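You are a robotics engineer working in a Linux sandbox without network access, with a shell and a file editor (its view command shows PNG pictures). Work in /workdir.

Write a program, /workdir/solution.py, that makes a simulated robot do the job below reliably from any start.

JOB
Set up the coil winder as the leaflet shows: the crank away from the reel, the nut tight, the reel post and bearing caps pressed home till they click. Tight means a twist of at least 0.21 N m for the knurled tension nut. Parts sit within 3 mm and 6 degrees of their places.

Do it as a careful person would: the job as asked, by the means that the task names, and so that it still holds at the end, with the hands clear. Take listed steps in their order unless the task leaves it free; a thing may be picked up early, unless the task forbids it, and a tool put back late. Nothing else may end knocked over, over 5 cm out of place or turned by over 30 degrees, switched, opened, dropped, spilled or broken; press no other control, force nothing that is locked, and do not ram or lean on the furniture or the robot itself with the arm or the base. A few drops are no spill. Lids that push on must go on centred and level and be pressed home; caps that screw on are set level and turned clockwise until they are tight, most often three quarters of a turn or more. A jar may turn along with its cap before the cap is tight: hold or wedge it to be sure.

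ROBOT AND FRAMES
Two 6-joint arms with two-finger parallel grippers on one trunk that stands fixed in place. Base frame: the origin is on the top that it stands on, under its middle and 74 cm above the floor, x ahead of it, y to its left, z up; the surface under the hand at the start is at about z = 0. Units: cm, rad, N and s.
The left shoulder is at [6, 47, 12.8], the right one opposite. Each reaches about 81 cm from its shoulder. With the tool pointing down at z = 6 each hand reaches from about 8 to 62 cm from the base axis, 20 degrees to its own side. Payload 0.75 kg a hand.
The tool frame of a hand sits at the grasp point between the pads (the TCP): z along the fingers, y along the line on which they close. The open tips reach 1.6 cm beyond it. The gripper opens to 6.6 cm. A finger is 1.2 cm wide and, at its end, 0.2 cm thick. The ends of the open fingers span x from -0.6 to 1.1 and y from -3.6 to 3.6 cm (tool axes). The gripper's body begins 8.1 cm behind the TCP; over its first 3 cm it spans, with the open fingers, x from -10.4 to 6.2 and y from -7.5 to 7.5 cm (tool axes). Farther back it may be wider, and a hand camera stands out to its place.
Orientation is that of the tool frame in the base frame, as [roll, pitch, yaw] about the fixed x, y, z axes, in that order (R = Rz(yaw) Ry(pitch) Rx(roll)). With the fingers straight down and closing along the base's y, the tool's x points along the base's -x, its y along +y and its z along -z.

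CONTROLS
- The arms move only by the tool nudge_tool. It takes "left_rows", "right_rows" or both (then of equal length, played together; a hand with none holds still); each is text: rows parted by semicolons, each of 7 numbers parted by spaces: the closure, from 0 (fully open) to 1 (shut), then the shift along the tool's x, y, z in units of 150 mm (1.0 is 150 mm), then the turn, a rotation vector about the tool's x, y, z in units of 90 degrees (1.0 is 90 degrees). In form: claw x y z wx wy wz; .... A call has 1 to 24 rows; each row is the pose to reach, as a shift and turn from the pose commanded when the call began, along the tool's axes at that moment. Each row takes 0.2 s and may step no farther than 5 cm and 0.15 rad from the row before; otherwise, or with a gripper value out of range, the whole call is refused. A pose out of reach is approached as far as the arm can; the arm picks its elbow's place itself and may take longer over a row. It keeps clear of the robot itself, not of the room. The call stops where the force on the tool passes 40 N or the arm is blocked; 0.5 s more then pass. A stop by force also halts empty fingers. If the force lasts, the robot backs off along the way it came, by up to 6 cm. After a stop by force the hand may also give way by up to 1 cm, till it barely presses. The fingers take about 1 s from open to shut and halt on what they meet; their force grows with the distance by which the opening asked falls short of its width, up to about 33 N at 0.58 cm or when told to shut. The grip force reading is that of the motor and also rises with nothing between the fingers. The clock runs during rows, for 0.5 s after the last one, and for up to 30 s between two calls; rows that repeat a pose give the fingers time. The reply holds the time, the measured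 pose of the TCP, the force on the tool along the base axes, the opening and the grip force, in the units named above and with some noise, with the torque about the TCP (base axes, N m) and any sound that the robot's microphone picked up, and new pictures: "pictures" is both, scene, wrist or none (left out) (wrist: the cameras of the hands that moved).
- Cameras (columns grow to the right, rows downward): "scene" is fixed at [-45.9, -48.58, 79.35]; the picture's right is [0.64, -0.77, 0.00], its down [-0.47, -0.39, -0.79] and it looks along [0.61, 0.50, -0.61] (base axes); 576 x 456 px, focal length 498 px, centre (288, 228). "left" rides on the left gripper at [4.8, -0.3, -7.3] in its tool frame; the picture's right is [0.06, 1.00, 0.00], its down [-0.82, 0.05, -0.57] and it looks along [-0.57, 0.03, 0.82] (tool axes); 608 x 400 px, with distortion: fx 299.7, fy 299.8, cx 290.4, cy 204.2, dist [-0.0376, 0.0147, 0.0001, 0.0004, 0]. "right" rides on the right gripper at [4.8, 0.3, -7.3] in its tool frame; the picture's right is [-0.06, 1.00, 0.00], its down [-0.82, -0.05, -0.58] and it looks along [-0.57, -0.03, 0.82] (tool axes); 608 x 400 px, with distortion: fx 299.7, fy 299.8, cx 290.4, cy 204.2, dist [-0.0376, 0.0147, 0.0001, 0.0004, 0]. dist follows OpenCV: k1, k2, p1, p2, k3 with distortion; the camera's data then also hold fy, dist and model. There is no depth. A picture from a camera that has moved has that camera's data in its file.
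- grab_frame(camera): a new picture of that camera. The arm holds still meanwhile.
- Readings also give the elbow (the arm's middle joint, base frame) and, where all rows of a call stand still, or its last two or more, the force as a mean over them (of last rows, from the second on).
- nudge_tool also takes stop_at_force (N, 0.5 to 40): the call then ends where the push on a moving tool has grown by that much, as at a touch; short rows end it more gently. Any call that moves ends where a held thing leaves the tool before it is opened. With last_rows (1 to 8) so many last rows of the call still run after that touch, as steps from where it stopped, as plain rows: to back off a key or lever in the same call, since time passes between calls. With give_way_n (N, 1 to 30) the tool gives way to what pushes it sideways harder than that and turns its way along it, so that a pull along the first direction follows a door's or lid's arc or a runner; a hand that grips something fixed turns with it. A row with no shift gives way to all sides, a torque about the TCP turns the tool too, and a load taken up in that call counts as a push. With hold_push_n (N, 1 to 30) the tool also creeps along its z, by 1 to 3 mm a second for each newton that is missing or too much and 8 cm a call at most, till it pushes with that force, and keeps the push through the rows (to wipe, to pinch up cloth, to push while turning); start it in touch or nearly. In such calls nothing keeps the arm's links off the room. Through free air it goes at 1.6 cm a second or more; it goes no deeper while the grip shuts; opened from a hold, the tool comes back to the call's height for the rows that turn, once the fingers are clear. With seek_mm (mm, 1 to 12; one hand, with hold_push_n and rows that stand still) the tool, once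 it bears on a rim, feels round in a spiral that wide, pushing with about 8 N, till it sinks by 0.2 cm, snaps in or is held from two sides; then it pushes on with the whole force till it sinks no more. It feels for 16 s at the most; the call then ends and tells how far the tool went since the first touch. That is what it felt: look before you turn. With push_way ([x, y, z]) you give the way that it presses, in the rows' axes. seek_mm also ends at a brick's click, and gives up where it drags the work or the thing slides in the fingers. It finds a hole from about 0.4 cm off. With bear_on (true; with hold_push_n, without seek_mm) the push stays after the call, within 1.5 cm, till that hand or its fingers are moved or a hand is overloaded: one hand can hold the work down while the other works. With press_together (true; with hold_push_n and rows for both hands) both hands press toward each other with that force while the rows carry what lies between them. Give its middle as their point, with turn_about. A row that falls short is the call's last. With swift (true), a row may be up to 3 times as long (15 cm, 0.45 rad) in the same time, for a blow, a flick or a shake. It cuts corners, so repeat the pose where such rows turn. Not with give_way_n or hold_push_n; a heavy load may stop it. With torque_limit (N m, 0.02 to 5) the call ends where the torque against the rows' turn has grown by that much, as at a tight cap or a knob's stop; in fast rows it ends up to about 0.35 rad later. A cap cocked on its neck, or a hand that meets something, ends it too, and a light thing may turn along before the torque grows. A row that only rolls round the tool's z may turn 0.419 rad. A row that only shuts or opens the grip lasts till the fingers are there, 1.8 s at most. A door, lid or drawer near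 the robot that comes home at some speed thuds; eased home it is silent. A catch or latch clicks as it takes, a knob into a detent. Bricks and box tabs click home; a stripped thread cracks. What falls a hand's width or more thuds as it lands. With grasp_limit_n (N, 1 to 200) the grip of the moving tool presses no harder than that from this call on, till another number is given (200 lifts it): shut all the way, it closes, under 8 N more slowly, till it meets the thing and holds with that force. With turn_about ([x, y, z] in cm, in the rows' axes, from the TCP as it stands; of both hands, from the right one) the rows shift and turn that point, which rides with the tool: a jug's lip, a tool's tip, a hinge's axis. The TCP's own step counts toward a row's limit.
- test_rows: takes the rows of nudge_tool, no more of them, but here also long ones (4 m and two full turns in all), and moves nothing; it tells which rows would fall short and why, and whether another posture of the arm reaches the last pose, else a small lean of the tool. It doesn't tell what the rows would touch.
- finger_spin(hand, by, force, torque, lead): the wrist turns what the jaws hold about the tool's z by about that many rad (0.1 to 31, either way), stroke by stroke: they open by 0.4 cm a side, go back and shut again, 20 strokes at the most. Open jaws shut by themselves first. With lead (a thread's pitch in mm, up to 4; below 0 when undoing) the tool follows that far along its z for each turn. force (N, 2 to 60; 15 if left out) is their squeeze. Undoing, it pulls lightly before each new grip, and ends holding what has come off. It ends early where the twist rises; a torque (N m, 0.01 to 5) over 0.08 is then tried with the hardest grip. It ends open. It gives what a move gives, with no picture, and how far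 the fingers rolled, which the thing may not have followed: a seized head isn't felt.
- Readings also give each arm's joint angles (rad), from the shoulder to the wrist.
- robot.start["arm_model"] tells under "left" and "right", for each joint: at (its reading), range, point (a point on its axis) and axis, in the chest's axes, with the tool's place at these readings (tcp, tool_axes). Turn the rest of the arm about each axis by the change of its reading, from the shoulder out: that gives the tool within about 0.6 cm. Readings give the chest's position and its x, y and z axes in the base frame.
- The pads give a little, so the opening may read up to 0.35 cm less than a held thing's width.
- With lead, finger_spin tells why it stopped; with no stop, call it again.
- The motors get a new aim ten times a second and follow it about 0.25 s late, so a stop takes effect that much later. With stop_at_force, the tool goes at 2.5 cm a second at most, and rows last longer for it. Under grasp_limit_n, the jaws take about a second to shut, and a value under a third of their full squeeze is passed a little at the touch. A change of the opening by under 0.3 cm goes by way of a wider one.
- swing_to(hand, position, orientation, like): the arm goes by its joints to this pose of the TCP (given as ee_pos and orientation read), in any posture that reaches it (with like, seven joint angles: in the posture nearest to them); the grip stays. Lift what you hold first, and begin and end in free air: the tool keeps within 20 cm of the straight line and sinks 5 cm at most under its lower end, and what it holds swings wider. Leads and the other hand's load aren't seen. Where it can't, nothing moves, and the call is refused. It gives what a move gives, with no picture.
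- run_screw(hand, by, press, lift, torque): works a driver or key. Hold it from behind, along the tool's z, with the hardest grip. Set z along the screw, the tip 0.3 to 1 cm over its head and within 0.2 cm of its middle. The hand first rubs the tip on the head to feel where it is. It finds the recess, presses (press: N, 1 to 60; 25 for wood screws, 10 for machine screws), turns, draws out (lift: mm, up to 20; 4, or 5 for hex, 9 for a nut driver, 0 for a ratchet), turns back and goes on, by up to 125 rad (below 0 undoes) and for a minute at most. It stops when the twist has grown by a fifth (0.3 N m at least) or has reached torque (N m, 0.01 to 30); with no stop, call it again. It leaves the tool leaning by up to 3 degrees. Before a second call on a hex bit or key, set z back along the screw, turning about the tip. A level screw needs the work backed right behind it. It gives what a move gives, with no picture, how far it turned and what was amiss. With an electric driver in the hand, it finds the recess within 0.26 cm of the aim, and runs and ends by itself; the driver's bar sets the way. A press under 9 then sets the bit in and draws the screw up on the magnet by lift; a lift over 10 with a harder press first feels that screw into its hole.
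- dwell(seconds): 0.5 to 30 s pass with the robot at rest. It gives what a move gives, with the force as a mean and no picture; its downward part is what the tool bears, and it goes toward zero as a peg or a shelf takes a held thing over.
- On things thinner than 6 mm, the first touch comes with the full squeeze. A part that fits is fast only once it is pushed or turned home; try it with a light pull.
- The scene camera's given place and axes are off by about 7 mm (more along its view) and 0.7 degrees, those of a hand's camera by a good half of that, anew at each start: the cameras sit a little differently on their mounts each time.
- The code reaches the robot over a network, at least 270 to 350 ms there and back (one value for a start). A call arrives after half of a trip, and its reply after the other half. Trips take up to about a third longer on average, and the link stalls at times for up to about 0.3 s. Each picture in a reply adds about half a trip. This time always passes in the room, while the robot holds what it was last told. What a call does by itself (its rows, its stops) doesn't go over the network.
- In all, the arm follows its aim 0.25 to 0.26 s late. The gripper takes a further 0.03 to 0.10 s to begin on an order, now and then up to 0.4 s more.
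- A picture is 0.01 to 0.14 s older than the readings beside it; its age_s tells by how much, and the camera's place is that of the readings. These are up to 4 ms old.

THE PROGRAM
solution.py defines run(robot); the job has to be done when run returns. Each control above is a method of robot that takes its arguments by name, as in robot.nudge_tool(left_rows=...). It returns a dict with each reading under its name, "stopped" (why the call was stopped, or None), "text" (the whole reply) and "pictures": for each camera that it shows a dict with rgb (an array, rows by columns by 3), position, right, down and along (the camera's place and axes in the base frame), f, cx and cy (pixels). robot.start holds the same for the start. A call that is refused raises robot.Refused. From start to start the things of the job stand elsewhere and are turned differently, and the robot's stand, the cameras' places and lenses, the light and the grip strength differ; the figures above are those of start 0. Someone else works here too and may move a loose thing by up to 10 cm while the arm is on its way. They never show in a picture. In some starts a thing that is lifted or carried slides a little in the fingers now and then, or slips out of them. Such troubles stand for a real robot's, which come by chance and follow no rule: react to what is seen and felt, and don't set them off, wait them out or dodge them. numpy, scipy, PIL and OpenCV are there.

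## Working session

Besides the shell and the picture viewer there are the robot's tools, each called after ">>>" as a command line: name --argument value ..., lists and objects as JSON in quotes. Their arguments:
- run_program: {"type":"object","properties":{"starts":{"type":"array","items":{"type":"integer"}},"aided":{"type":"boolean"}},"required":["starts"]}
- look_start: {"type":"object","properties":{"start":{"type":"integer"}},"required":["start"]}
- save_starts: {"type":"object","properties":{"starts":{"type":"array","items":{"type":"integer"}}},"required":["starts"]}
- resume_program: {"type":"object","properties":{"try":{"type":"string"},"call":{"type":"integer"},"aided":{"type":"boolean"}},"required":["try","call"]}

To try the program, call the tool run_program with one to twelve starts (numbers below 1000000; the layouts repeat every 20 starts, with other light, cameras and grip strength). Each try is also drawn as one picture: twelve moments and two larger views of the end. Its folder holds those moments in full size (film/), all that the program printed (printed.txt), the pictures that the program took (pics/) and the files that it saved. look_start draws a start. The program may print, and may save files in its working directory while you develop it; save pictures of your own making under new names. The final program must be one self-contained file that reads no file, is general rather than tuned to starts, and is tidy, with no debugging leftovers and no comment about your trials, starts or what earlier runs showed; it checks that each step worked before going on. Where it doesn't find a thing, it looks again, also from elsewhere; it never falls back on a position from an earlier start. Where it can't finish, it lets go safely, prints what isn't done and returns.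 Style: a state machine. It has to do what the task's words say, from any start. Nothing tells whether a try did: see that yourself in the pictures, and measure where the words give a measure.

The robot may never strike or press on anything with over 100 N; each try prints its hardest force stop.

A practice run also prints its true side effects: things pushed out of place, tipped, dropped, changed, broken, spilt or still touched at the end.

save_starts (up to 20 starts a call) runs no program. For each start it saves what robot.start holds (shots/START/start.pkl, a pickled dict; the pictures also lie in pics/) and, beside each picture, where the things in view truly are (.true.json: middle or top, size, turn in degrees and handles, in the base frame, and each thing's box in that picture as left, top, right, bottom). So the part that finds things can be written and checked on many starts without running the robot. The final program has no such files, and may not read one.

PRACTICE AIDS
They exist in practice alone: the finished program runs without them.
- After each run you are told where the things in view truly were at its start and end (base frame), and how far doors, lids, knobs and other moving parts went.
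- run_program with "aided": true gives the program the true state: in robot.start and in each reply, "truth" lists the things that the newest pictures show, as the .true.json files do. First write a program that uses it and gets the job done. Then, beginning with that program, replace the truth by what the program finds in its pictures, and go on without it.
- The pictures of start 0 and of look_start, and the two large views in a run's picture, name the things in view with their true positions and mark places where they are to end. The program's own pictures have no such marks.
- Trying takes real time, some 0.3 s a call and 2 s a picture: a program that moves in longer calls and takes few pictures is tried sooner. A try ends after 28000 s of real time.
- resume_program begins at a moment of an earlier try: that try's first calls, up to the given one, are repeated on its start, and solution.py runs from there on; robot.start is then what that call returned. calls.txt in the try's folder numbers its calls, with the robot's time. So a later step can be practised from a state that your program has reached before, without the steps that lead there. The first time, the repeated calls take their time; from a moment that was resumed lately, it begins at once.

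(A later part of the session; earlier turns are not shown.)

View /workdir/v/sheet.png

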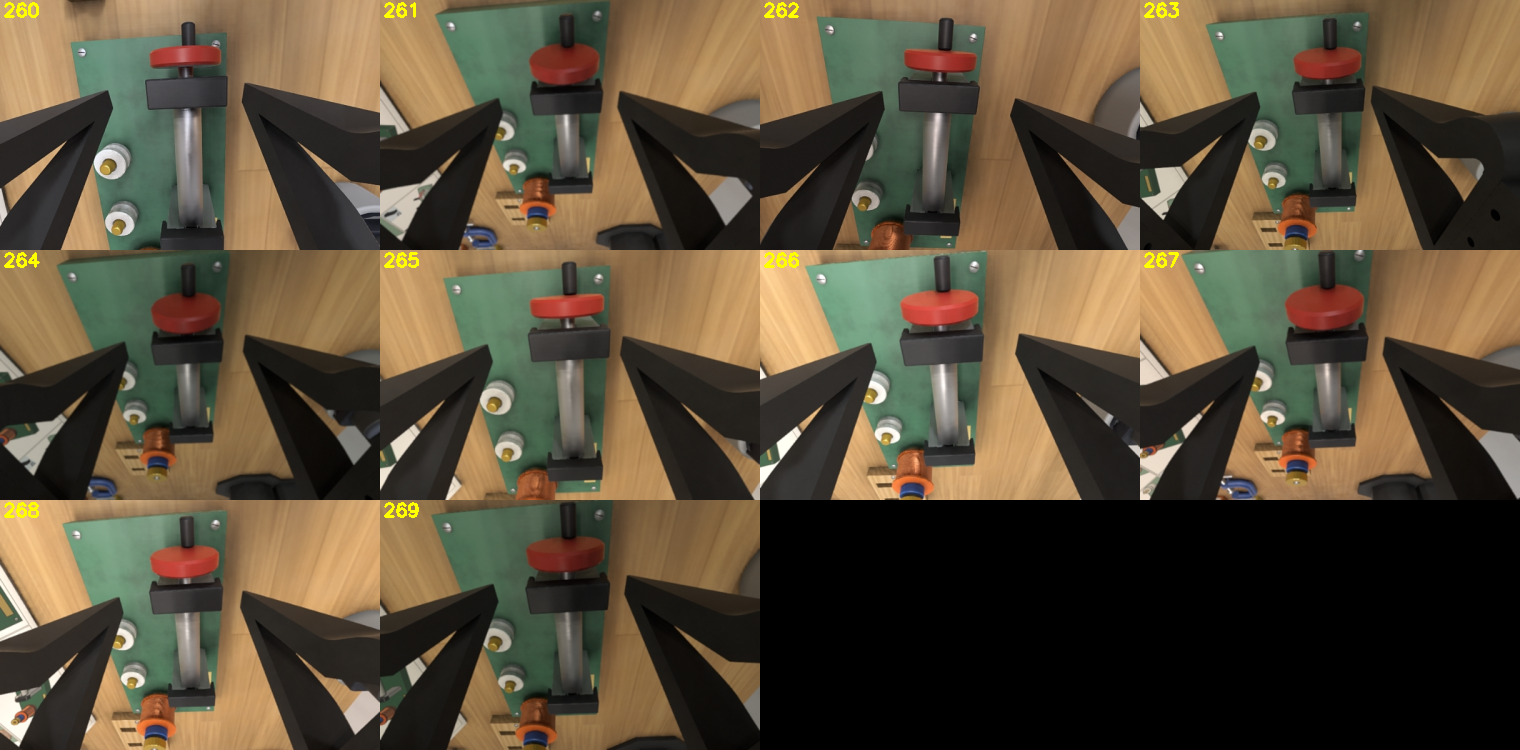

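>>> run_program --starts '[270,271,272,273,274,275,276,277,278,279]'

```text
start 270: the program ran to its end; ended at 1365 s after 712 calls; force stops 0; side effects: none; picture: runs/045_start270/film.png
truly, at the start (base frame, cm): winder upright middle [22.0, 20.8, 2.0], turned -179.0 degrees; winder upright middle [13.4, 17.4, 3.9], turned 48.0 degrees; crank mandrel middle [33.1, -29.1, 3.0], turned -90.0 degrees; cork brake disc middle [12.6, -1.7, 0.4], turned -103.0 degrees; copper wire reel middle [25.2, 34.4, 2.0], turned 84.0 degrees; blue collar middle [9.1, 33.1, 0.6], turned 97.0 degrees; guide pin middle [3.8, 29.7, 2.3], turned -32.0 degrees; guide roller middle [24.3, -51.9, 1.0], turned -47.0 degrees; guide pin middle [6.9, -2.4, 2.3], turned -151.0 degrees; guide roller middle [36.9, -15.4, 1.0], turned 43.0 degrees; bearing cap middle [12.4, -13.3, 0.9], turned 59.0 degrees; bearing cap middle [41.5, -36.2, 0.9], turned 123.0 degrees; reel post middle [22.4, 43.7, 4.7], turned -25.0 degrees; knurled tension nut middle [38.4, 44.6, 0.7], turned 176.0 degrees; adjustable spanner middle [54.5, -44.0, 0.8], turned -98.0 degrees; copper elbow middle [52.5, -60.0, 1.3], turned -50.0 degrees
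truly, at the end (base frame, cm): winder upright middle [23.6, -12.4, 4.7], turned 90.0 degrees; winder upright middle [23.6, -1.0, 4.7], turned 90.0 degrees; crank mandrel middle [23.6, -8.3, 7.7], turned -90.0 degrees; copper wire reel middle [28.8, 8.6, 5.6], turned -37.0 degrees; blue collar middle [28.8, 8.6, 8.2], turned 44.0 degrees; guide roller middle [31.4, 1.7, 3.4], turned -31.0 degrees; guide roller middle [31.4, -5.4, 3.4], turned 5.0 degrees; bearing cap middle [23.6, -12.4, 8.7], turned -90.0 degrees; bearing cap middle [23.6, -1.0, 8.7], turned -90.0 degrees; knurled tension nut middle [28.8, 8.6, 9.5], turned 13.0 degrees; g clamp middle [52.5, 40.0, 1.3], turned 82.0 degrees; adjustable spanner middle [54.5, -44.0, 0.8], turned -98.0 degrees; yellow bead pack middle [54.5, 56.5, 1.8], turned 5.0 degrees; copper elbow middle [52.5, -60.0, 1.3], turned -50.0 degrees; red hook pack middle [62.2, 39.0, 1.8], turned -88.0 degrees; oil can middle [65.5, -52.0, 9.3], turned 70.0 degrees
The coil winder is set up.

start 271: the program ran to its end; ended at 1437 s after 704 calls; force stops 0; side effects: none; picture: runs/045_start271/film.png
truly, at the start (base frame, cm): winder upright middle [41.1, 5.3, 3.9], turned 120.0 degrees; winder upright middle [11.6, -11.2, 3.9], turned 57.0 degrees; crank mandrel middle [33.1, -29.1, 3.0], turned -90.0 degrees; cork brake disc middle [39.6, -1.3, 0.4], turned -68.0 degrees; copper wire reel middle [37.8, 13.4, 2.0], turned 98.0 degrees; blue collar middle [23.0, 39.9, 0.6], turned 106.0 degrees; guide pin middle [30.5, 31.4, 2.3], turned 80.0 degrees; guide roller middle [37.1, -10.5, 1.0], turned -3.0 degrees; guide pin middle [36.1, 46.5, 2.3], turned -39.0 degrees; guide roller middle [38.7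, -16.7, 1.0], turned -165.0 degrees; bearing cap middle [9.6, -30.6, 0.9], turned 0.0 degrees; bearing cap middle [22.8, -48.9, 0.9], turned -71.0 degrees; reel post middle [38.0, 38.0, 4.7], turned 72.0 degrees; knurled tension nut middle [17.0, 27.6, 0.7], turned 150.0 degrees; leaflet middle [56.0, -4.2, 13.3], turned -89.0 degrees; g clamp middle [52.5, 40.0, 1.3], turned 82.0 degrees
truly, at the end (base frame, cm): winder upright middle [23.6, -12.4, 4.7], turned 90.0 degrees; winder upright middle [23.6, -1.0, 4.7], turned 90.0 degrees; crank mandrel middle [23.6, -8.3, 7.7], turned -90.0 degrees; copper wire reel middle [28.8, 8.6, 5.6], turned 58.0 degrees; blue collar middle [28.8, 8.6, 8.2], turned 20.0 degrees; guide pin middle [31.4, -5.4, 3.1], turned 102.0 degrees; guide roller middle [31.4, -5.4, 3.4], turned 154.0 degrees; guide pin middle [31.4, 1.6, 3.1], turned 38.0 degrees; guide roller middle [31.4, 1.6, 3.4], turned -163.0 degrees; bearing cap middle [23.6, -1.0, 8.7], turned 90.0 degrees; bearing cap middle [23.6, -12.4, 8.7], turned 90.0 degrees; reel post middle [28.8, 8.6, 5.6], turned -89.0 degrees; knurled tension nut middle [28.8, 8.6, 9.5], turned 51.0 degrees; g clamp middle [52.5, 40.0, 1.3], turned 82.0 degrees; adjustable spanner middle [54.5, -44.0, 0.8], turned -98.0 degrees; yellow bead pack middle [54.5, 56.5, 1.8], turned 5.0 degrees
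The coil winder is set up.

start 272: the program ran to its end; ended at 1177 s after 679 calls; force stops 0; side effects: none; picture: runs/045_start272/film.png
truly, at the start (base frame, cm): winder upright middle [14.2, 11.8, 3.9], turned 50.0 degrees; winder upright middle [20.6, 42.5, 3.9], turned 178.0 degrees; crank mandrel middle [33.1, -19.1, 3.0], turned -90.0 degrees; cork brake disc middle [39.5, 18.8, 0.4], turned -69.0 degrees; copper wire reel middle [24.7, 28.3, 2.0], turned -162.0 degrees; blue collar middle [23.3, 35.8, 0.6], turned 95.0 degrees; guide pin middle [7.5, 31.1, 2.3], turned -145.0 degrees; guide roller middle [14.1, -3.0, 1.0], turned -134.0 degrees; guide pin middle [7.3, 13.1, 2.3], turned 153.0 degrees; guide roller middle [7.3, -24.5, 1.0], turned 50.0 degrees; bearing cap middle [42.7, -20.1, 0.9], turned -168.0 degrees; bearing cap middle [9.0, -17.4, 0.9], turned -131.0 degrees; reel post middle [41.7, 49.0, 4.7], turned -169.0 degrees; knurled tension nut middle [50.0, 36.1, 0.7], turned 2.0 degrees; copper elbow middle [52.5, -50.0, 1.3], turned -50.0 degrees; adjustable spanner middle [54.5, -34.0, 0.8], turned -98.0 degrees
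truly, at the end (base frame, cm): winder upright middle [23.6, 9.0, 4.7], turned 90.0 degrees; winder upright middle [23.6, -2.4, 4.7], turned -89.0 degrees; crank mandrel middle [23.6, 1.6, 7.7], turned -90.0 degrees; cork brake disc middle [28.8, 18.6, 3.2], turned 112.0 degrees; copper wire reel middle [28.8, 18.6, 5.6], turned -82.0 degrees; blue collar middle [28.8, 18.6, 8.2], turned 38.0 degrees; guide pin middle [31.4, 4.6, 3.1], turned 124.0 degrees; guide roller middle [31.4, 11.6, 3.4], turned -104.0 degrees; guide pin middle [31.4, 11.6, 3.1], turned -163.0 degrees; guide roller middle [31.3, 4.7, 3.4], turned -166.0 degrees; bearing cap middle [23.6, -2.4, 8.7], turned 90.0 degrees; bearing cap middle [23.6, 9.0, 8.7], turned 90.0 degrees; knurled tension nut middle [28.8, 18.6, 9.5], turned -103.0 degrees; copper elbow middle [52.5, -50.0, 1.3], turned -50.0 degrees; g clamp middle [52.5, 50.0, 1.3], turned 82.0 degrees; adjustable spanner middle [54.5, -34.0, 0.8], turned -98.0 degrees
The coil winder is set up.

start 273: the program ran to its end; ended at 1672 s after 867 calls; force stops 0; side effects: none; picture: runs/045_start273/film.png
truly, at the start (base frame, cm): winder upright middle [40.4, 8.7, 3.9], turned -96.0 degrees; winder upright middle [40.9, 14.7, 2.0], turned 10.0 degrees; crank mandrel middle [33.1, -24.1, 3.0], turned -90.0 degrees; cork brake disc middle [17.6, 30.1, 0.4], turned 74.0 degrees; copper wire reel middle [23.8, 39.7, 2.0], turned 102.0 degrees; blue collar middle [40.3, 44.6, 0.6], turned 86.0 degrees; guide pin middle [43.6, 30.3, 0.6], turned -86.0 degrees; guide roller middle [34.5, -38.8, 1.0], turned 165.0 degrees; guide pin middle [22.1, 18.6, 2.3], turned 50.0 degrees; guide roller middle [15.6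, -12.9, 1.0], turned 158.0 degrees; bearing cap middle [21.9, -17.9, 0.9], turned 84.0 degrees; bearing cap middle [16.3, -28.8, 0.9], turned 158.0 degrees; reel post middle [16.3, 21.7, 4.7], turned 4.0 degrees; knurled tension nut middle [30.3, 49.0, 0.7], turned -92.0 degrees; copper elbow middle [52.5, -55.0, 1.3], turned -50.0 degrees; adjustable spanner middle [54.5, -39.0, 0.8], turned -98.0 degrees
truly, at the end (base frame, cm): winder upright middle [23.6, 4.0, 4.7], turned 90.0 degrees; winder upright middle [23.6, -7.4, 4.7], turned 89.0 degrees; crank mandrel middle [23.6, -3.3, 7.7], turned -90.0 degrees; copper wire reel middle [28.8, 13.6, 5.6], turned 8.0 degrees; blue collar middle [28.8, 13.6, 8.2], turned -45.0 degrees; guide roller middle [31.4, 6.6, 3.4], turned -28.0 degrees; guide roller middle [31.4, -0.4, 3.4], turned -54.0 degrees; bearing cap middle [23.6, -7.4, 8.7], turned 90.0 degrees; bearing cap middle [23.6, 4.0, 8.7], turned -90.0 degrees; knurled tension nut middle [28.8, 13.6, 9.5], turned 113.0 degrees; g clamp middle [52.5, 45.0, 1.3], turned 82.0 degrees; adjustable spanner middle [54.5, -39.0, 0.8], turned -98.0 degrees; copper elbow middle [52.5, -55.0, 1.3], turned -50.0 degrees; yellow bead pack middle [54.5, 61.5, 1.8], turned 5.0 degrees; red hook pack middle [62.2, 44.0, 1.8], turned -88.0 degrees; grey felt pack middle [62.0, 32.0, 1.8], turned -93.0 degrees
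Setback in state carry: the right arm stopped: stopped in row 8 (right hand): the held thing left the tool; the commanded pose is now the measured one
Setback in state carry: the winder upright cannot be made out in the grip
The coil winder is set up.

start 274: the program ran to its end; ended at 1272 s after 676 calls; force stops 0; side effects: none; picture: runs/045_start274/film.png
truly, at the start (base frame, cm): winder upright middle [17.4, 22.2, 3.9], turned -4.0 degrees; winder upright middle [13.3, 14.6, 3.9], turned 11.0 degrees; crank mandrel middle [33.1, -29.1, 3.0], turned -90.0 degrees; cork brake disc middle [42.0, 0.9, 0.4], turned -145.0 degrees; copper wire reel middle [39.2, 38.7, 2.0], turned -105.0 degrees; blue collar middle [17.5, 28.3, 0.6], turned -159.0 degrees; guide pin middle [7.6, 9.3, 2.3], turned 113.0 degrees; guide roller middle [15.0, -35.7, 1.0], turned -162.0 degrees; guide pin middle [10.4, 20.3, 2.3], turned -9.0 degrees; guide roller middle [24.1, -33.6, 1.0], turned 172.0 degrees; bearing cap middle [33.3, -48.4, 0.9], turned -20.0 degrees; bearing cap middle [10.0, -10.4, 0.9], turned -71.0 degrees; reel post middle [23.0, 28.3, 4.7], turned 79.0 degrees; knurled tension nut middle [19.2, 45.5, 0.7], turned 40.0 degrees; g clamp middle [52.5, 40.0, 1.3], turned 82.0 degrees; leaflet middle [57.1, -4.6, 13.3], turned -90.0 degrees
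truly, at the end (base frame, cm): winder upright middle [23.6, -12.4, 4.7], turned 90.0 degrees; winder upright middle [23.6, -1.0, 4.7], turned 90.0 degrees; crank mandrel middle [23.6, -8.3, 7.7], turned -90.0 degrees; cork brake disc middle [28.8, 8.6, 3.2], turned 104.0 degrees; copper wire reel middle [28.8, 8.6, 5.6], turned 115.0 degrees; blue collar middle [28.8, 8.6, 8.2], turned 138.0 degrees; guide pin middle [31.4, -5.4, 3.1], turned -175.0 degrees; guide roller middle [31.3, -5.4, 3.4], turned -77.0 degrees; guide pin middle [31.4, 1.6, 3.1], turned 87.0 degrees; guide roller middle [31.5, 1.6, 3.4], turned 121.0 degrees; bearing cap middle [23.6, -1.0, 8.7], turned 90.0 degrees; bearing cap middle [23.6, -12.4, 8.7], turned 90.0 degrees; knurled tension nut middle [28.8, 8.6, 9.5], turned -137.0 degrees; g clamp middle [52.5, 40.0, 1.3], turned 82.0 degrees; adjustable spanner middle [54.5, -44.0, 0.8], turned -98.0 degrees; yellow bead pack middle [54.5, 56.5, 1.8], turned 5.0 degrees
The coil winder is set up.

start 275: the program ran to its end; ended at 1276 s after 703 calls; force stops 0; side effects: none; picture: runs/045_start275/film.png
truly, at the start (base frame, cm): winder upright middle [11.3, 3.3, 3.9], turned 157.0 degrees; winder upright middle [1.9, 34.1, 3.9], turned -75.0 degrees; crank mandrel middle [33.1, -29.1, 3.0], turned -90.0 degrees; cork brake disc middle [28.6, 35.8, 0.4], turned -83.0 degrees; copper wire reel middle [20.0, 24.2, 2.0], turned -81.0 degrees; blue collar middle [14.9, 9.8, 0.6], turned 88.0 degrees; guide pin middle [37.9, 12.4, 2.3], turned 9.0 degrees; guide roller middle [39.8, -16.1, 1.0], turned 173.0 degrees; guide pin middle [37.9, 36.7, 2.3], turned 68.0 degrees; guide roller middle [22.5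, -22.4, 1.0], turned -84.0 degrees; bearing cap middle [4.8, -22.4, 0.9], turned -133.0 degrees; bearing cap middle [15.5, -3.5, 0.9], turned -132.0 degrees; reel post middle [36.3, -9.9, 4.7], turned -46.0 degrees; knurled tension nut middle [22.3, 36.5, 0.7], turned 167.0 degrees; leaflet middle [54.7, -0.6, 13.3], turned -88.0 degrees; grey felt pack middle [62.0, 27.0, 1.8], turned -93.0 degrees
truly, at the end (base frame, cm): winder upright middle [23.6, -1.0, 4.7], turned 90.0 degrees; winder upright middle [23.6, -12.4, 4.7], turned 90.0 degrees; crank mandrel middle [23.6, -8.3, 7.7], turned -90.0 degrees; copper wire reel middle [28.8, 8.6, 5.6], turned -173.0 degrees; blue collar middle [28.8, 8.6, 8.2], turned 32.0 degrees; guide pin middle [31.4, -5.4, 3.1], turned -172.0 degrees; guide roller middle [31.4, -5.4, 3.4], turned -135.0 degrees; guide pin middle [31.4, 1.6, 3.1], turned -57.0 degrees; guide roller middle [31.5, 1.7, 3.4], turned 156.0 degrees; bearing cap middle [23.6, -1.0, 8.7], turned -90.0 degrees; bearing cap middle [23.6, -12.4, 8.7], turned 90.0 degrees; reel post middle [28.8, 8.6, 5.6], turned 1.0 degrees; knurled tension nut middle [28.8, 8.6, 9.5], turned -20.0 degrees; g clamp middle [52.5, 40.0, 1.3], turned 82.0 degrees; adjustable spanner middle [54.5, -44.0, 0.8], turned -98.0 degrees; yellow bead pack middle [54.5, 56.5, 1.8], turned 5.0 degrees
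The coil winder is set up.

start 276: the program ran to its end; ended at 864 s after 431 calls; force stops 0; side effects: none; picture: runs/045_start276/film.png
truly, at the start (base frame, cm): winder upright middle [13.3, 19.9, 3.9], turned 60.0 degrees; winder upright middle [42.6, 37.7, 3.9], turned -136.0 degrees; crank mandrel middle [33.1, -29.1, 3.0], turned -90.0 degrees; cork brake disc middle [21.9, 16.9, 0.4], turned 2.0 degrees; copper wire reel middle [17.6, 30.5, 2.0], turned -71.0 degrees; blue collar middle [27.6, 43.4, 0.6], turned -13.0 degrees; guide pin middle [20.4, 47.6, 2.3], turned 96.0 degrees; guide roller middle [21.8, -40.2, 1.0], turned 128.0 degrees; guide pin middle [36.6, -12.3, 2.3], turned -82.0 degrees; guide roller middle [43.8, -36.0, 1.0], turned 23.0 degrees; bearing cap middle [7.2, -26.0, 0.9], turned -35.0 degrees; bearing cap middle [39.3, -6.2, 0.9], turned -81.0 degrees; reel post middle [20.0, 38.2, 4.7], turned -179.0 degrees; knurled tension nut middle [38.5, -0.4, 0.7], turned 8.0 degrees; adjustable spanner middle [54.5, -44.0, 0.8], turned -98.0 degrees; copper elbow middle [52.5, -60.0, 1.3], turned -50.0 degrees
truly, at the end (base frame, cm): winder upright middle [13.3, 19.9, 3.9], turned 60.0 degrees; winder upright middle [42.6, 37.7, 3.9], turned -136.0 degrees; crank mandrel middle [33.1, -29.1, 3.0], turned -90.0 degrees; copper wire reel middle [28.8, 8.6, 5.6], turned -165.0 degrees; blue collar middle [28.8, 8.6, 8.2], turned -150.0 degrees; guide pin middle [31.4, 1.6, 3.1], turned 146.0 degrees; guide roller middle [31.4, -5.4, 3.4], turned -49.0 degrees; guide roller middle [31.4, 1.6, 3.4], turned -24.0 degrees; bearing cap middle [7.2, -26.0, 0.9], turned -35.0 degrees; bearing cap middle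 [39.3, -6.2, 0.9], turned -81.0 degrees; knurled tension nut middle [28.8, 8.6, 10.3], turned 35.0 degrees; g clamp middle [52.5, 40.0, 1.3], turned 82.0 degrees; adjustable spanner middle [54.5, -44.0, 0.8], turned -98.0 degrees; copper elbow middle [52.5, -60.0, 1.3], turned -50.0 degrees; yellow bead pack middle [54.5, 56.5, 1.8], turned 5.0 degrees; red hook pack middle [62.2, 39.0, 1.8], turned -88.0 degrees
Setback in state reach_nut: a pose is out of the right arm's reach
Setback in state reach_nut: a pose is out of the right arm's reach
Setback in state reach_nut: a pose is out of the right arm's reach
Setback in state reach_nut: a pose is out of the right arm's reach
Setback in state reach_nut: a pose is out of the right arm's reach
Setback in state reach_nut: a pose is out of the right arm's reach
Setback in state reach_nut: a pose is out of the right arm's reach
Setback in state reach_nut: a pose is out of the right arm's reach
Setback in state reach_nut: a pose is out of the right arm's reach
Setback in state reach_nut: a pose is out of the right arm's reach
Setback in state reach_nut: a pose is out of the right arm's reach
Setback in state reach_nut: a pose is out of the right arm's reach
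Setback in state reach_nut: a pose is out of the right arm's reach
Setback in state reach_nut: a pose is out of the right arm's reach
Not done: knurled tension nut, winder upright, winder upright, crank mandrel, bearing cap, bearing cap

start 277: the program ran to its end; ended at 1382 s after 729 calls; force stops 0; side effects: none; picture: runs/045_start277/film.png
truly, at the start (base frame, cm): winder upright middle [38.4, -0.9, 3.9], turned -89.0 degrees; winder upright middle [13.4, 17.7, 3.9], turned 157.0 degrees; crank mandrel middle [33.1, -29.1, 3.0], turned -90.0 degrees; cork brake disc middle [8.7, -2.9, 0.4], turned -15.0 degrees; copper wire reel middle [23.5, 31.2, 2.0], turned 84.0 degrees; blue collar middle [33.2, 40.7, 0.6], turned -141.0 degrees; guide pin middle [14.5, 27.7, 2.3], turned -115.0 degrees; guide roller middle [36.5, -14.3, 1.0], turned 155.0 degrees; guide pin middle [45.0, 24.2, 2.3], turned -129.0 degrees; guide roller middle [10.6, -22.6, 1.0], turned 19.0 degrees; bearing cap middle [24.1, -35.8, 0.9], turned 127.0 degrees; bearing cap middle [33.0, -46.3, 0.9], turned -9.0 degrees; reel post middle [41.6, -3.5, 1.1], turned 67.0 degrees; knurled tension nut middle [39.5, 9.8, 0.7], turned 66.0 degrees; leaflet middle [56.8, -5.2, 13.3], turned -84.0 degrees; grey felt pack middle [62.0, 27.0, 1.8], turned -93.0 degrees
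truly, at the end (base frame, cm): winder upright middle [23.6, -1.0, 4.7], turned -90.0 degrees; winder upright middle [23.6, -12.4, 4.7], turned 90.0 degrees; crank mandrel middle [23.6, -8.4, 7.7], turned -90.0 degrees; cork brake disc middle [28.8, 8.6, 3.2], turned 175.0 degrees; copper wire reel middle [28.8, 8.6, 5.6], turned -29.0 degrees; blue collar middle [28.8, 8.6, 8.2], turned 80.0 degrees; guide pin middle [31.4, 1.6, 3.1], turned 157.0 degrees; guide roller middle [31.4, -5.4, 3.4], turned -63.0 degrees; guide pin middle [31.4, -5.4, 3.1], turned -177.0 degrees; guide roller middle [31.4, 1.7, 3.4], turned -87.0 degrees; bearing cap middle [23.6, -12.4, 8.7], turned 90.0 degrees; bearing cap middle [23.6, -1.0, 8.7], turned 90.0 degrees; knurled tension nut middle [28.8, 8.6, 9.5], turned -73.0 degrees; g clamp middle [52.5, 40.0, 1.3], turned 82.0 degrees; adjustable spanner middle [54.5, -44.0, 0.8], turned -98.0 degrees; yellow bead pack middle [54.5, 56.5, 1.8], turned 5.0 degrees
The coil winder is set up.

start 278: the program ran to its end; ended at 1187 s after 640 calls; force stops 0; side effects: none; picture: runs/045_start278/film.png
truly, at the start (base frame, cm): winder upright middle [17.4, 16.5, 3.9], turned 126.0 degrees; winder upright middle [13.1, -1.4, 3.9], turned 161.0 degrees; crank mandrel middle [33.1, -29.1, 3.0], turned -90.0 degrees; cork brake disc middle [4.3, 14.6, 0.4], turned -166.0 degrees; copper wire reel middle [38.2, 12.0, 2.0], turned -31.0 degrees; guide pin middle [29.2, 35.1, 2.3], turned -71.0 degrees; guide roller middle [26.3, -32.2, 1.0], turned 112.0 degrees; guide pin middle [43.2, 30.3, 2.3], turned -1.0 degrees; guide roller middle [42.3, -45.5, 1.0], turned -78.0 degrees; bearing cap middle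 [12.7, -10.0, 0.9], turned 13.0 degrees; bearing cap middle [23.8, -44.1, 0.9], turned 158.0 degrees; reel post middle [39.9, 40.3, 4.7], turned 118.0 degrees; knurled tension nut middle [44.1, 23.4, 0.7], turned 88.0 degrees; g clamp middle [52.5, 40.0, 1.3], turned 82.0 degrees; leaflet middle [57.6, -3.9, 13.3], turned -84.0 degrees; yellow bead pack middle [54.5, 56.5, 1.8], turned 5.0 degrees
truly, at the end (base frame, cm): winder upright middle [23.6, -1.0, 4.7], turned -90.0 degrees; winder upright middle [23.6, -12.4, 4.7], turned 90.0 degrees; crank mandrel middle [23.6, -8.3, 7.7], turned -90.0 degrees; copper wire reel middle [28.8, 8.6, 5.6], turned -141.0 degrees; blue collar middle [28.8, 8.6, 8.2], turned -111.0 degrees; guide pin middle [31.4, -5.4, 3.1], turned 109.0 degrees; guide roller middle [31.4, -5.4, 3.4], turned -85.0 degrees; guide pin middle [31.4, 1.6, 3.1], turned 40.0 degrees; guide roller middle [31.4, 1.6, 3.4], turned -111.0 degrees; bearing cap middle [23.6, -1.0, 8.7], turned 90.0 degrees; bearing cap middle [23.6, -12.4, 8.7], turned -90.0 degrees; knurled tension nut middle [28.8, 8.6, 9.5], turned 103.0 degrees; g clamp middle [52.5, 40.0, 1.3], turned 82.0 degrees; adjustable spanner middle [54.5, -44.0, 0.8], turned -98.0 degrees; yellow bead pack middle [54.5, 56.5, 1.8], turned 5.0 degrees; copper elbow middle [52.5, -60.0, 1.3], turned -50.0 degrees
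The coil winder is set up.

start 279: the program ran to its end; ended at 1417 s after 733 calls; force stops 0; side effects: none; picture: runs/045_start279/film.png
truly, at the start (base frame, cm): winder upright middle [5.4, 16.0, 3.9], turned -67.0 degrees; winder upright middle [34.3, -5.0, 3.9], turned -104.0 degrees; crank mandrel middle [28.1, -29.1, 3.0], turned -90.0 degrees; cork brake disc middle [7.7, -7.3, 0.4], turned 21.0 degrees; copper wire reel middle [24.1, 39.1, 2.0], turned -14.0 degrees; blue collar middle [13.5, 34.8, 0.6], turned 54.0 degrees; guide pin middle [11.0, 16.7, 2.3], turned 110.0 degrees; guide roller middle [10.0, -13.9, 1.0], turned 51.0 degrees; guide pin middle [46.2, 25.7, 2.3], turned -143.0 degrees; guide roller middle [2.4, -20.2, 1.0], turned 22.0 degrees; bearing cap middle [8.5, 5.1, 0.9], turned 56.0 degrees; bearing cap middle [33.2, -11.9, 0.9], turned -57.0 degrees; reel post middle [33.7, 8.8, 4.7], turned 160.0 degrees; knurled tension nut middle [2.1, 25.7, 0.7], turned 106.0 degrees; leaflet middle [48.6, -0.3, 13.3], turned -89.0 degrees; g clamp middle [47.5, 40.0, 1.3], turned 82.0 degrees
truly, at the end (base frame, cm): winder upright middle [18.6, -1.0, 4.7], turned 90.0 degrees; winder upright middle [18.6, -12.4, 4.7], turned 90.0 degrees; crank mandrel middle [18.6, -8.4, 7.7], turned -90.0 degrees; copper wire reel middle [23.8, 8.6, 5.6], turned -136.0 degrees; blue collar middle [23.8, 8.6, 8.2], turned -39.0 degrees; guide pin middle [26.4, 1.6, 3.1], turned 145.0 degrees; guide roller middle [26.4, -5.4, 3.4], turned -139.0 degrees; guide pin middle [26.4, -5.4, 3.1], turned -106.0 degrees; guide roller middle [26.5, 1.6, 3.4], turned 102.0 degrees; bearing cap middle [18.6, -1.0, 8.7], turned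 90.0 degrees; bearing cap middle [18.6, -12.4, 8.7], turned 90.0 degrees; knurled tension nut middle [23.8, 8.6, 9.5], turned 43.0 degrees; g clamp middle [47.5, 40.0, 1.3], turned 82.0 degrees; adjustable spanner middle [49.5, -44.0, 0.8], turned -98.0 degrees; yellow bead pack middle [49.5, 56.5, 1.8], turned 5.0 degrees; copper elbow middle [47.5, -60.0, 1.3], turned -50.0 degrees
Setback in state carry: the left arm stopped: stopped in row 1 (left hand): the held thing left the tool; the commanded pose is now the measured one
Setback in state carry: the right arm stopped: stopped in row 1 (right hand): the held thing left the tool; the commanded pose is now the measured one
Setback in state carry: the right arm stopped: stopped in row 1 (right hand): the held thing left the tool; the commanded pose is now the measured one
The coil winder is set up.
```

```bash
cd /workdir; ls src; grep -n "reach_nut" -r src; cat src/k_job.py
```

```text
a_geometry.py
b_camera.py
c_plate.py
d1_solids.py
d2_parts.py
e_model.py
f_arm.py
g_bench.py
h_plan.py
i_find.py
j_crew.py
k_job.py
src/k_job.py:74:            return self.reach_nut
src/k_job.py:277:        return self.reach_nut if part.kind is NUT else self.advance
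src/k_job.py:286:    def reach_nut(self):


# -------------------------------------------------------------------------------- the state machine

# How far a part is shifted (x, y) and its rim is turned each time that it is offered to its seat.
TAPS = [(0, 0, 0), (0, 0, 0.06), (0.05, 0.07, -0.06), (0, 0, 0), (-0.1, 0.05, -0.06), (0.03, -0.12, 0.06),
        (0.15, 0, 0), (0, 0.17, 0.1), (-0.14, -0.12, -0.1)]
NUT_TWIST, NUT_TIGHT = 0.35, 0.28
LIGHT_GRIP, HARD_GRIP = 12, 200
STROKE = np.linspace(2.7, -2.2, 7)
MOST_TRIES, MOST_PLANS = 30, 25
LOST_IN_HAND = 0.35


class Job:
    """Each state is a method that does its work, checks it, and returns the next state."""

    def __init__(self, robot):
        self.crew = Crew(robot)
        self.arms, self.bench = self.crew.arms, self.crew.bench
        self.steps, self.hints = list(LEAFLET), []
        self.move = self.seat = self.foot_seen = self.lost_at = None
        self.tries = self.taps = self.surveys = self.nut_turns = 0

    @property
    def step(self):
        return self.steps[0]

    def count_try(self):
        self.tries += 1
        return self.tries <= MOST_TRIES

    def lift_from(self, point):
        """How far the hand must rise from a point to get a part free, which is farther out of the seat."""
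        at_seat = self.move and norm((point - self.bench.pose(self.step.seat.p))[:2]) < 1.5
        return self.step.depth + 2 if at_seat else LIFT

    def calibrate(self):
        """Finds the plate, calibrates both arms on it, and maps the bench."""
        if not self.count_try():
            return self.finish
        if self.tries > 1:
            self.arms.reverse()
        survey, sightings = [], []
        for arm in self.arms:
            arm.swing(arm.joints_for(arm.parking))
        for arm in self.arms:
            wide = self.crew.survey(arm, 0.3 * math.sin(2 * (self.tries - 1)))
            plate = self.bench.pose if sightings else search_plate(wide)
            if plate is None:
                raise Setback("the base plate was not found")
            views = self.crew.plate_views(arm, plate.p)
            find_mount(arm, views + wide)
            sightings += self.crew.locate_plate(arm, views, plate)
            note("sightings", arm.name, len(sightings), len(views), plate.p, self.bench.pose.p)  #dev
            survey += wide + views
        calibrate(self.arms, sightings)
        for view in survey:
            view.update()
        self.crew.learn_wood(survey)
        self.crew.overview = survey
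        self.crew.look_for_parts(survey, BENCH_AREA)
        self.bench.clutter.carve(self.bench, survey)
        note("plate", self.bench.pose.p, self.bench.pose.yaw / DEG, np.array([(s.arm.model.tool(s.q) @ s.arm.model.mount @ s.pose).minus(self.bench.pose) for s in sightings]).std(0) * MM)  #dev
        for p in self.bench.parts: note(" found", p.kind.name, p.likeness, p.middle, p.pose.tilt / DEG, truth(p))  #dev
        self.tries = 0
        return self.choose

    def choose(self):
        """Plans the next move toward the leaflet's next step."""
        if not self.steps or not self.count_try():
            return self.finish
        if any(part.kind is NUT and part.fitted for part in self.bench.parts) and self.step.kind is NUT:
            return self.reach_nut
        for part in self.bench.loose():
            unsure = part.likeness < PLAIN + (0 if part.on_end else 0.1)
            if unsure and not part.examined and part in self.bench.parts:
                self.crew.examine(part)
        parts = [part for part in self.bench.loose() if part.kind is self.step.kind]
        if not parts or (self.bench.missing() and (self.hints or self.surveys < 2)):
            return self.search
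        self.hints = []
        if self.step.kind is POST and self.foot_seen is not parts[0]:
            if not self.crew.find_foot(parts[0]):
                return self.lose(parts[0])
            self.foot_seen = parts[0]
        self.move = self.next_move(parts)
        if not self.move:
            print(f"No way was found to take the {self.step.kind.name}; looking again.")
            self.bench.phantoms.append(parts[0])
            self.bench.leeway = min(self.bench.leeway + 0.25, 0.5)
            return self.lose(parts[0])
        self.move.part.pose = self.move.source
        self.move.arm.shunned.append((self.move.source @ self.move.hold, TRIED))
        m = self.move; note("== plan", m.part.kind.name, m.arm.name, m.cost, m.width, m.opening, "lean", 180 - (m.source @ m.hold).tilt / DEG, 180 - (m.target @ m.hold).tilt / DEG, m.to_seat, m.target.p)  #dev
        return self.look

    def next_move(self, parts):
        """The best of the planned moves that the hand can get to, or None."""
        for _ in range(MOST_PLANS):
            move = cheapest(plan(self.bench, self.arms, part, self.step) for part in parts)
            if not move or self.crew.attainable(move.arm, move.source @ move.hold, move.opening, LIFT):
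                return move
        return None

    def lose(self, part):
        """Takes a part off the record, to be searched for round the place where it last was."""
        note("lose", part.kind.name, part.middle)  #dev
        self.bench.parts.remove(part)
        self.hints = [(part.middle, 30, 20), (part.middle, 20, 11)]
        if self.move and part is self.move.part:
            self.lost_at = part.middle
        return self.choose

    def search(self):
        """Looks for missing parts, first round where they last were and then all over the bench."""
        likely = [(self.step.kind, self.bench.pose @ self.step.seat)]
        if self.hints:
            point, distance, reach = self.hints.pop()
            views = self.crew.views_round(self.bench.floor(point) + Z, distance, 25 * DEG, 4)
            self.crew.look_for_parts(views, around(point, reach), likely)
        else:
            self.surveys += 1
            turn = 0.4 * math.sin(2 * self.surveys)
            self.crew.overview = [view for arm in self.arms for view in self.crew.survey(arm, turn)]
            self.crew.look_for_parts(self.crew.overview, BENCH_AREA, likely)
            if self.lost_at is not None:
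                self.hints = [(self.lost_at + rot(2.4 * self.surveys * Z) @ (6 * X), 22, 14)]
        for p in self.bench.loose(): note(" has", p.kind.name, p.likeness, p.middle, p.pose.tilt / DEG, truth(p))  #dev
        return self.choose

    def look(self):
        """Locates the part from just above its grip; it or its neighbours may have been moved."""
        move, part = self.move, self.move.part
        view = self.crew.view_before(move.arm, part, part.pose @ move.hold, move.opening)
        score, fit = best_fit(self.bench, part, [view], 0.5, (10, 5, 2, 2), floor_sigma(part), 0.2)
        note("look", score, fit.count, fit.pose.minus(part.pose) * MM, truth(Part(part.kind, fit.pose))); show("look " + part.kind.name, view, (part.kind.solid, fit.pose))  #dev
        if score < DOUBTFUL:
            return self.lose(part)
        before, neighbours = part.corners, self.bench.loose()
        part.pose = fit.pose
        self.crew.forget_gone([view])
        self.hints = [(other.middle, 24, 14) for other in neighbours if other not in self.bench.parts]
        if norm(part.corners - before).max() > 0.6:
            self.foot_seen = None
            return self.choose
        return self.choose if self.hints else self.pick

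    def pick(self):
        """Puts the fingers round the part, sees that it is still between them, grips it and lifts it."""
        move, part, arm = self.move, self.move.part, self.move.arm
        tool = part.pose @ move.hold
        arm.grip(move.opening)
        self.crew.travel(arm, arm.joints_for(tool + (LIFT - 0.5) * Z), rest=2)
        for height in (2.2, 1.0, 0.5, 0.2, 0):
            if not arm.gets_to(tool + height * Z, 0.45 + 0.1 * height, picture=not height):
                self.lose(part)
                raise Setback(f"the fingers did not get round the {part.kind.name}")
        score, _ = best_fit(self.bench, part, [arm.look()], 0, (8, 3, 2), floor_sigma(part) * [0.1, 0.1, 1, 1, 1, 0.1])
        note("between", score, truth(part))  #dev
        if score < ABSENT:
            arm.rise(LIFT)
            return self.lose(part)
        arm.grip(move.width + 0.4)
        arm.grip(0)
        note("closed", arm.opening, arm.reply[arm.name + "_grasp_force"], arm.tool.minus(tool) * MM)  #dev
        if not arm.grips(move.width):
            self.lose(part)
            raise Setback(f"the fingers did not close on the {part.kind.name}")
        planned = move.hold.inv()
        arm.held = arm.gripped = planned.moved((arm.tool.inv() @ part.pose).minus(planned) * [1, 0, 1, 0, 1, 0])
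        arm.load = part
        arm.rise(self.lift_from(part.pose.p))
        return self.carry

    def carry(self):
        """Brings the part over its place, and sees how it sits in the fingers and where the plate is."""
        move, part, arm = self.move, self.move.part, self.move.arm
        height = self.step.depth + 1.8 if move.to_seat else LIFT - 0.5
        view = self.crew.view_from(arm, move.target @ arm.held.inv() + height * Z)
        if arm.opening < EMPTY or (move.to_seat and not arm.grips(move.width)):
            raise Setback(f"the {part.kind.name} is not in the grip as it was")
        part.pose = view.tool @ arm.gripped
        note("expected", truth(part), "lean", 180 - view.tool.tilt / DEG, view.tool.R[:, 2], arm.opening)  #dev
        expected, fit = view.tool @ arm.held, in_hand(part, view, 0.12 if self.taps % 3 == 1 else 0.22)
        if move.to_seat and fit.support < LOST_IN_HAND:
            raise Setback(f"the {part.kind.name} cannot be made out in the grip")
        part.pose, arm.held = fit.pose, view.tool.inv() @ fit.pose
        if norm(part.pose.p - expected.p) > 0.5 and self.count_try():
            return self.carry
        arm.learn()
        if not move.to_seat:
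            return self.set_down
        plate = fit_shape(PLATE, self.bench.pose, [view], [0.1, 0.1, 0.002, 1e-4, 1e-4, 1e-3], (6, 3, 2),
                          self.bench.hider(None))
        self.seat = plate.pose @ self.bench.pose.inv() @ move.target if plate.support > 0.7 else move.target
        note("plate", plate.support, plate.count, self.seat.minus(move.target) * MM)  #dev
        return self.insert

    def set_down(self):
        move, arm = self.move, self.move.arm
        tool = move.target @ arm.held.inv()
        arm.settle(tool, (1.2, 0.7))
        arm.sink(tool, 2)
        self.release()
        self.foot_seen = None
        return self.choose

    def release(self):
        move, arm = self.move, self.move.arm
        arm.press(0)
        arm.grip(min(move.width + 0.8, FULL_OPENING))
        arm.load, move.part.pose = None, move.target
        arm.rise(max(LIFT, self.step.depth + 2 if move.to_seat else 0) - 0.2)

    def insert(self):
        """Offers the part to its seat and lets it slide down; where it meets the rim, it is offered anew."""
        part, arm, depth = self.move.part, self.move.arm, self.step.depth
        x, y, turn = TAPS[self.taps % len(TAPS)]
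        yaw = turn / norm((part.corners - part.pose.p)[:, :2]).max()
        tool = self.seat.moved(np.array([x, y, 0, 0, 0, yaw])) @ arm.held.inv()
        self.taps, arm.clicks = self.taps + 1, 0
        last_offer = self.taps % 3 == 0
        arm.settle(tool + (depth + 0.25) * Z)
        note("settled", arm.tool.minus(tool + (depth + 0.25) * Z) * MM)  #dev
        height = arm.sink(tool, 3, depth - 2.2)
        for force in (3, 5, 7):
            note("sunk", height, arm.tool.minus(tool) * MM, arm.reply[arm.name + "_force"], arm.clicks)  #dev
            on_rim = height > depth - 0.12
            if height < 0.25 or arm.clicks > 0 or (on_rim and (force > 3 or not last_offer)):
                break
            arm.wiggle(force, 0.08 + 0.012 * force)
            height = arm.sink(tool, force, depth - 2.2)
        if height < -0.75:
            raise Setback(f"the {part.kind.name} met no seat")
        if height < min(0.75, depth - 0.4) or arm.clicks > 0:
            return self.press
        arm.press(0)
        arm.rise(max(depth + 1.5 - height, 1))
        if last_offer:
            arm.shunned.append((tool, 2 * TRIED))
            raise Setback(f"the {part.kind.name} did not go into its seat")
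        return self.carry

    def press(self):
        """Presses the part home, till it clicks if it is one that does."""
        arm = self.move.arm
        arm.press(7)
        for force in (11, 15, 19, 24) if self.step.clicks else ():
            note("pressed", (arm.tool @ arm.held).minus(self.seat) * MM, arm.reply[arm.name + "_force"], arm.clicks)  #dev
            if arm.clicks > 0:
                break
            if norm(((arm.tool @ arm.held).p - self.seat.p)[:2]) > 0.4:
                arm.shunned.append((self.seat @ arm.held.inv(), 2 * TRIED))
                raise Setback(f"the {self.step.kind.name} slid off its seat")
            arm.wiggle(force, 0.08)
        note("pressed", (arm.tool @ arm.held).minus(self.seat) * MM, arm.reply[arm.name + "_force"], arm.clicks)  #dev
        self.release()
        return self.check

    def check(self):
        """Looks whether the part sits in its seat."""
        move, part, arm = self.move, self.move.part, self.move.arm
        views = [self.crew.view_before(arm, part, move.target @ move.hold, arm.opening_asked)]
        for more in (True, False):
            score, fit = best_fit(self.bench, part, views, 0, (10, 5, 2, 2), [0.03, 0.03, 0.5, 0.02, 0.02, 0.02])
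            miss = norm(fit.pose(part.kind.solid.middle) - part.middle)
            note("check", score, fit.count, fit.pose.minus(part.pose) * MM, truth(part)); show("check " + part.kind.name, views[-1], (part.kind.solid, fit.pose))  #dev
            if score > DOUBTFUL and miss < 0.28:
                break
            if not more:
                return self.lose(part)
            views += self.crew.views_round(part.middle, 13 + part.kind.solid.radius, 45 * DEG, 2)
        if self.step.clicks and arm.clicks < 1:
            raise Setback(f"the {part.kind.name} did not click home")
        part.fitted = True
        return self.reach_nut if part.kind is NUT else self.advance

    def nut_grips(self, turns):
        """The joint angles with which the hand grips the nut, at turns about the post."""
        nut, arm = self.move.part, self.move.arm
        way = nut.pose.p - arm.model.shoulder
        axes = rot((math.atan2(way[1], way[0]) + np.array(turns))[..., None] * Z) @ TOOL_DOWN
        return arm.joints_for(Pose(nut.pose.p + NUT.pinches[0][0] * Z - axes @ PAD, axes))

    def reach_nut(self):
        arm = self.move.arm
        above = arm.model.tool(self.nut_grips(STROKE[0])) + 3 * Z
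        self.crew.park(but=arm)
        self.crew.travel(arm, arm.joints_for(above), opening=self.move.width + 1.4)
        return self.run_nut

    def holds_nut(self):
        nut, arm = self.move.part, self.move.arm
        return arm.grips(self.move.width) and norm((arm.tool(PAD) - nut.pose.p)[:2]) < 0.35

    def grip_nut(self, force):
        arm = self.move.arm
        arm.settle(arm.model.tool(self.nut_grips(STROKE[0])), (0.4, 0))
        arm.grip(0, grasp_limit_n=force)
        if not self.holds_nut():
            raise Setback("the fingers are not round the nut")

    def wind_back(self, turn):
        """Lets go of the nut at a turn of the hand, and goes back to the start of the stroke."""
        arm = self.move.arm
        arm.press(0)
        arm.grip(self.move.width + 1.4, grasp_limit_n=HARD_GRIP)
        arm.follow(self.nut_grips(np.linspace(turn, STROKE[0], 2 + int(3 * (STROKE[0] - turn)))), swift=True, rest=1)

    def run_nut(self):
        """Runs the nut down by one stroke in a light grip, or till it begins to resist."""
        nut, arm = self.move.part, self.move.arm
        if self.nut_turns * NUT_PITCH > 2 * NUT_TRAVEL:
            print("The nut does not get tight.")
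            return self.finish
        self.grip_nut(LIGHT_GRIP)
        for first, last in itertools.pairwise(STROKE):
            arm.follow(self.nut_grips(np.linspace(first, last, 7)[1:]))
            self.nut_turns += (first - last) / (2 * math.pi)
            nut.pose = self.move.target + min(self.nut_turns * NUT_PITCH, NUT_TRAVEL) * -Z
            note("stroke", self.nut_turns, arm.opening, (arm.q - arm.goal)[5] * 1000, arm.twist_felt, (arm.tool(PAD) - nut.pose.p) * 10, arm.reply[arm.name + "_force"])  #dev
            resists = arm.twist_felt > 0.14 or not self.holds_nut()
            if resists:
                break
        self.wind_back(last)
        return self.tighten if resists or self.nut_turns * NUT_PITCH > NUT_TRAVEL else self.run_nut

    def tighten(self):
        """Twists the nut in the hardest grip, far enough for the pads to catch its knurl, and feels if it is tight."""
        arm = self.move.arm
        self.grip_nut(HARD_GRIP)
        start = arm.q[5]
        tight = arm.twist(NUT_TWIST, 1.6) > NUT_TIGHT and self.holds_nut()
        arm.look(); note("twisted", tight, truth(self.move.part), (arm.tool(PAD) - self.move.part.pose.p) * 10)  #dev
        if tight:
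            arm.press(12)
        self.wind_back(STROKE[0] - abs(arm.q[5] - start))
        if not tight:
            return self.run_nut
        arm.rise(3.5)
        return self.advance

    def advance(self):
        self.steps.pop(0)
        self.tries = self.taps = self.bench.leeway = 0
        for arm in self.arms:
            arm.shunned = []
        return self.choose

    def recover(self):
        """Gets the hands into free air after a setback; a part that is still held is sent to a free spot."""
        if not self.count_try():
            return self.finish
        for arm in self.arms:
            if arm.load and arm.opening < EMPTY:
                arm.load.pose = arm.tool @ arm.held
                self.lose(arm.load)
                arm.load = None
            if not arm.load and arm.opening_asked == 0:
                arm.grip(min(max(arm.opening + 0.5, self.move.opening), FULL_OPENING), grasp_limit_n=HARD_GRIP)
            if arm.tool.p[2] < 15:
                arm.rise(self.lift_from(arm.tool(PAD)))
            if not arm.aim_known:
                self.crew.travel(arm, arm.joints_for(arm.parking))
                arm.swing(arm.goal)
        if not self.crew.overview:
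            return self.calibrate
        if not (self.move and self.move.arm.load):
            return self.choose
        move = replace(self.move, to_seat=False)
        self.move = next(set_downs(self.bench, [move], move.part), replace(move, target=move.source))
        move.part.likeness, move.part.examined = 0.0, False
        return self.carry

    def finish(self):
        """Puts down what is still held and takes both hands clear."""
        for arm in self.arms:
            if arm.load:
                lowest = (arm.tool @ arm.held)(arm.load.kind.solid.corners)[:, 2].min()
                arm.load = None
                arm.sink(arm.tool + lowest * -Z, 2)
                arm.press(0)
                arm.grip(min(arm.opening + 1, FULL_OPENING))
                arm.rise(LIFT)
        self.crew.park()

    def report(self):
        if self.steps:
            print("Not done:", ", ".join(step.kind.name for step in self.steps))
        else:
            print("The coil winder is set up.")


def run(robot):
    job = Job(robot)
    state = job.calibrate
    job, state = resume(robot, job, state)  #dev
    while state:
        checkpoint(job, state)  #dev
        try:
            state = state()
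        except (Setback, ValueError, robot.Refused) as setback:
            print(f"Setback in state {state.__name__}: {setback}")
            note("SETBACK", state.__name__, setback)  #dev
            state = None if state == job.finish else job.recover
    job.report()
```

```bash
cd /workdir; tail -45 runs/045_start276/calls.txt | cut -c1-200
```

```text
387 778.0 s nudge_tool
388 787.4 s nudge_tool
389 789.1 s nudge_tool
390 790.5 s nudge_tool
391 791.8 s nudge_tool
392 792.8 s nudge_tool
393 793.9 s nudge_tool
394 794.9 s nudge_tool
395 796.0 s nudge_tool
396 798.0 s nudge_tool
397 803.7 s nudge_tool
398 805.2 s nudge_tool
399 809.4 s nudge_tool
400 812.2 s nudge_tool
401 815.1 s nudge_tool
402 821.3 s nudge_tool
403 823.0 s nudge_tool
404 824.6 s nudge_tool
405 825.7 s nudge_tool
406 826.7 s nudge_tool
407 827.9 s nudge_tool
408 828.9 s nudge_tool
409 830.0 s nudge_tool
410 831.6 s nudge_tool
411 833.0 s nudge_tool
412 834.7 s nudge_tool
413 838.2 s nudge_tool
414 839.5 s nudge_tool
415 840.6 s nudge_tool
416 841.6 s nudge_tool
417 842.7 s nudge_tool
418 843.7 s nudge_tool
419 844.8 s nudge_tool
420 845.9 s nudge_tool
421 846.9 s nudge_tool
422 847.9 s nudge_tool
423 849.0 s nudge_tool
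424 850.0 s nudge_tool
425 851.0 s nudge_tool
426 852.4 s nudge_tool
427 853.9 s nudge_tool
428 855.3 s nudge_tool
429 856.9 s nudge_tool
430 858.6 s nudge_tool
431 863.5 s nudge_tool
```

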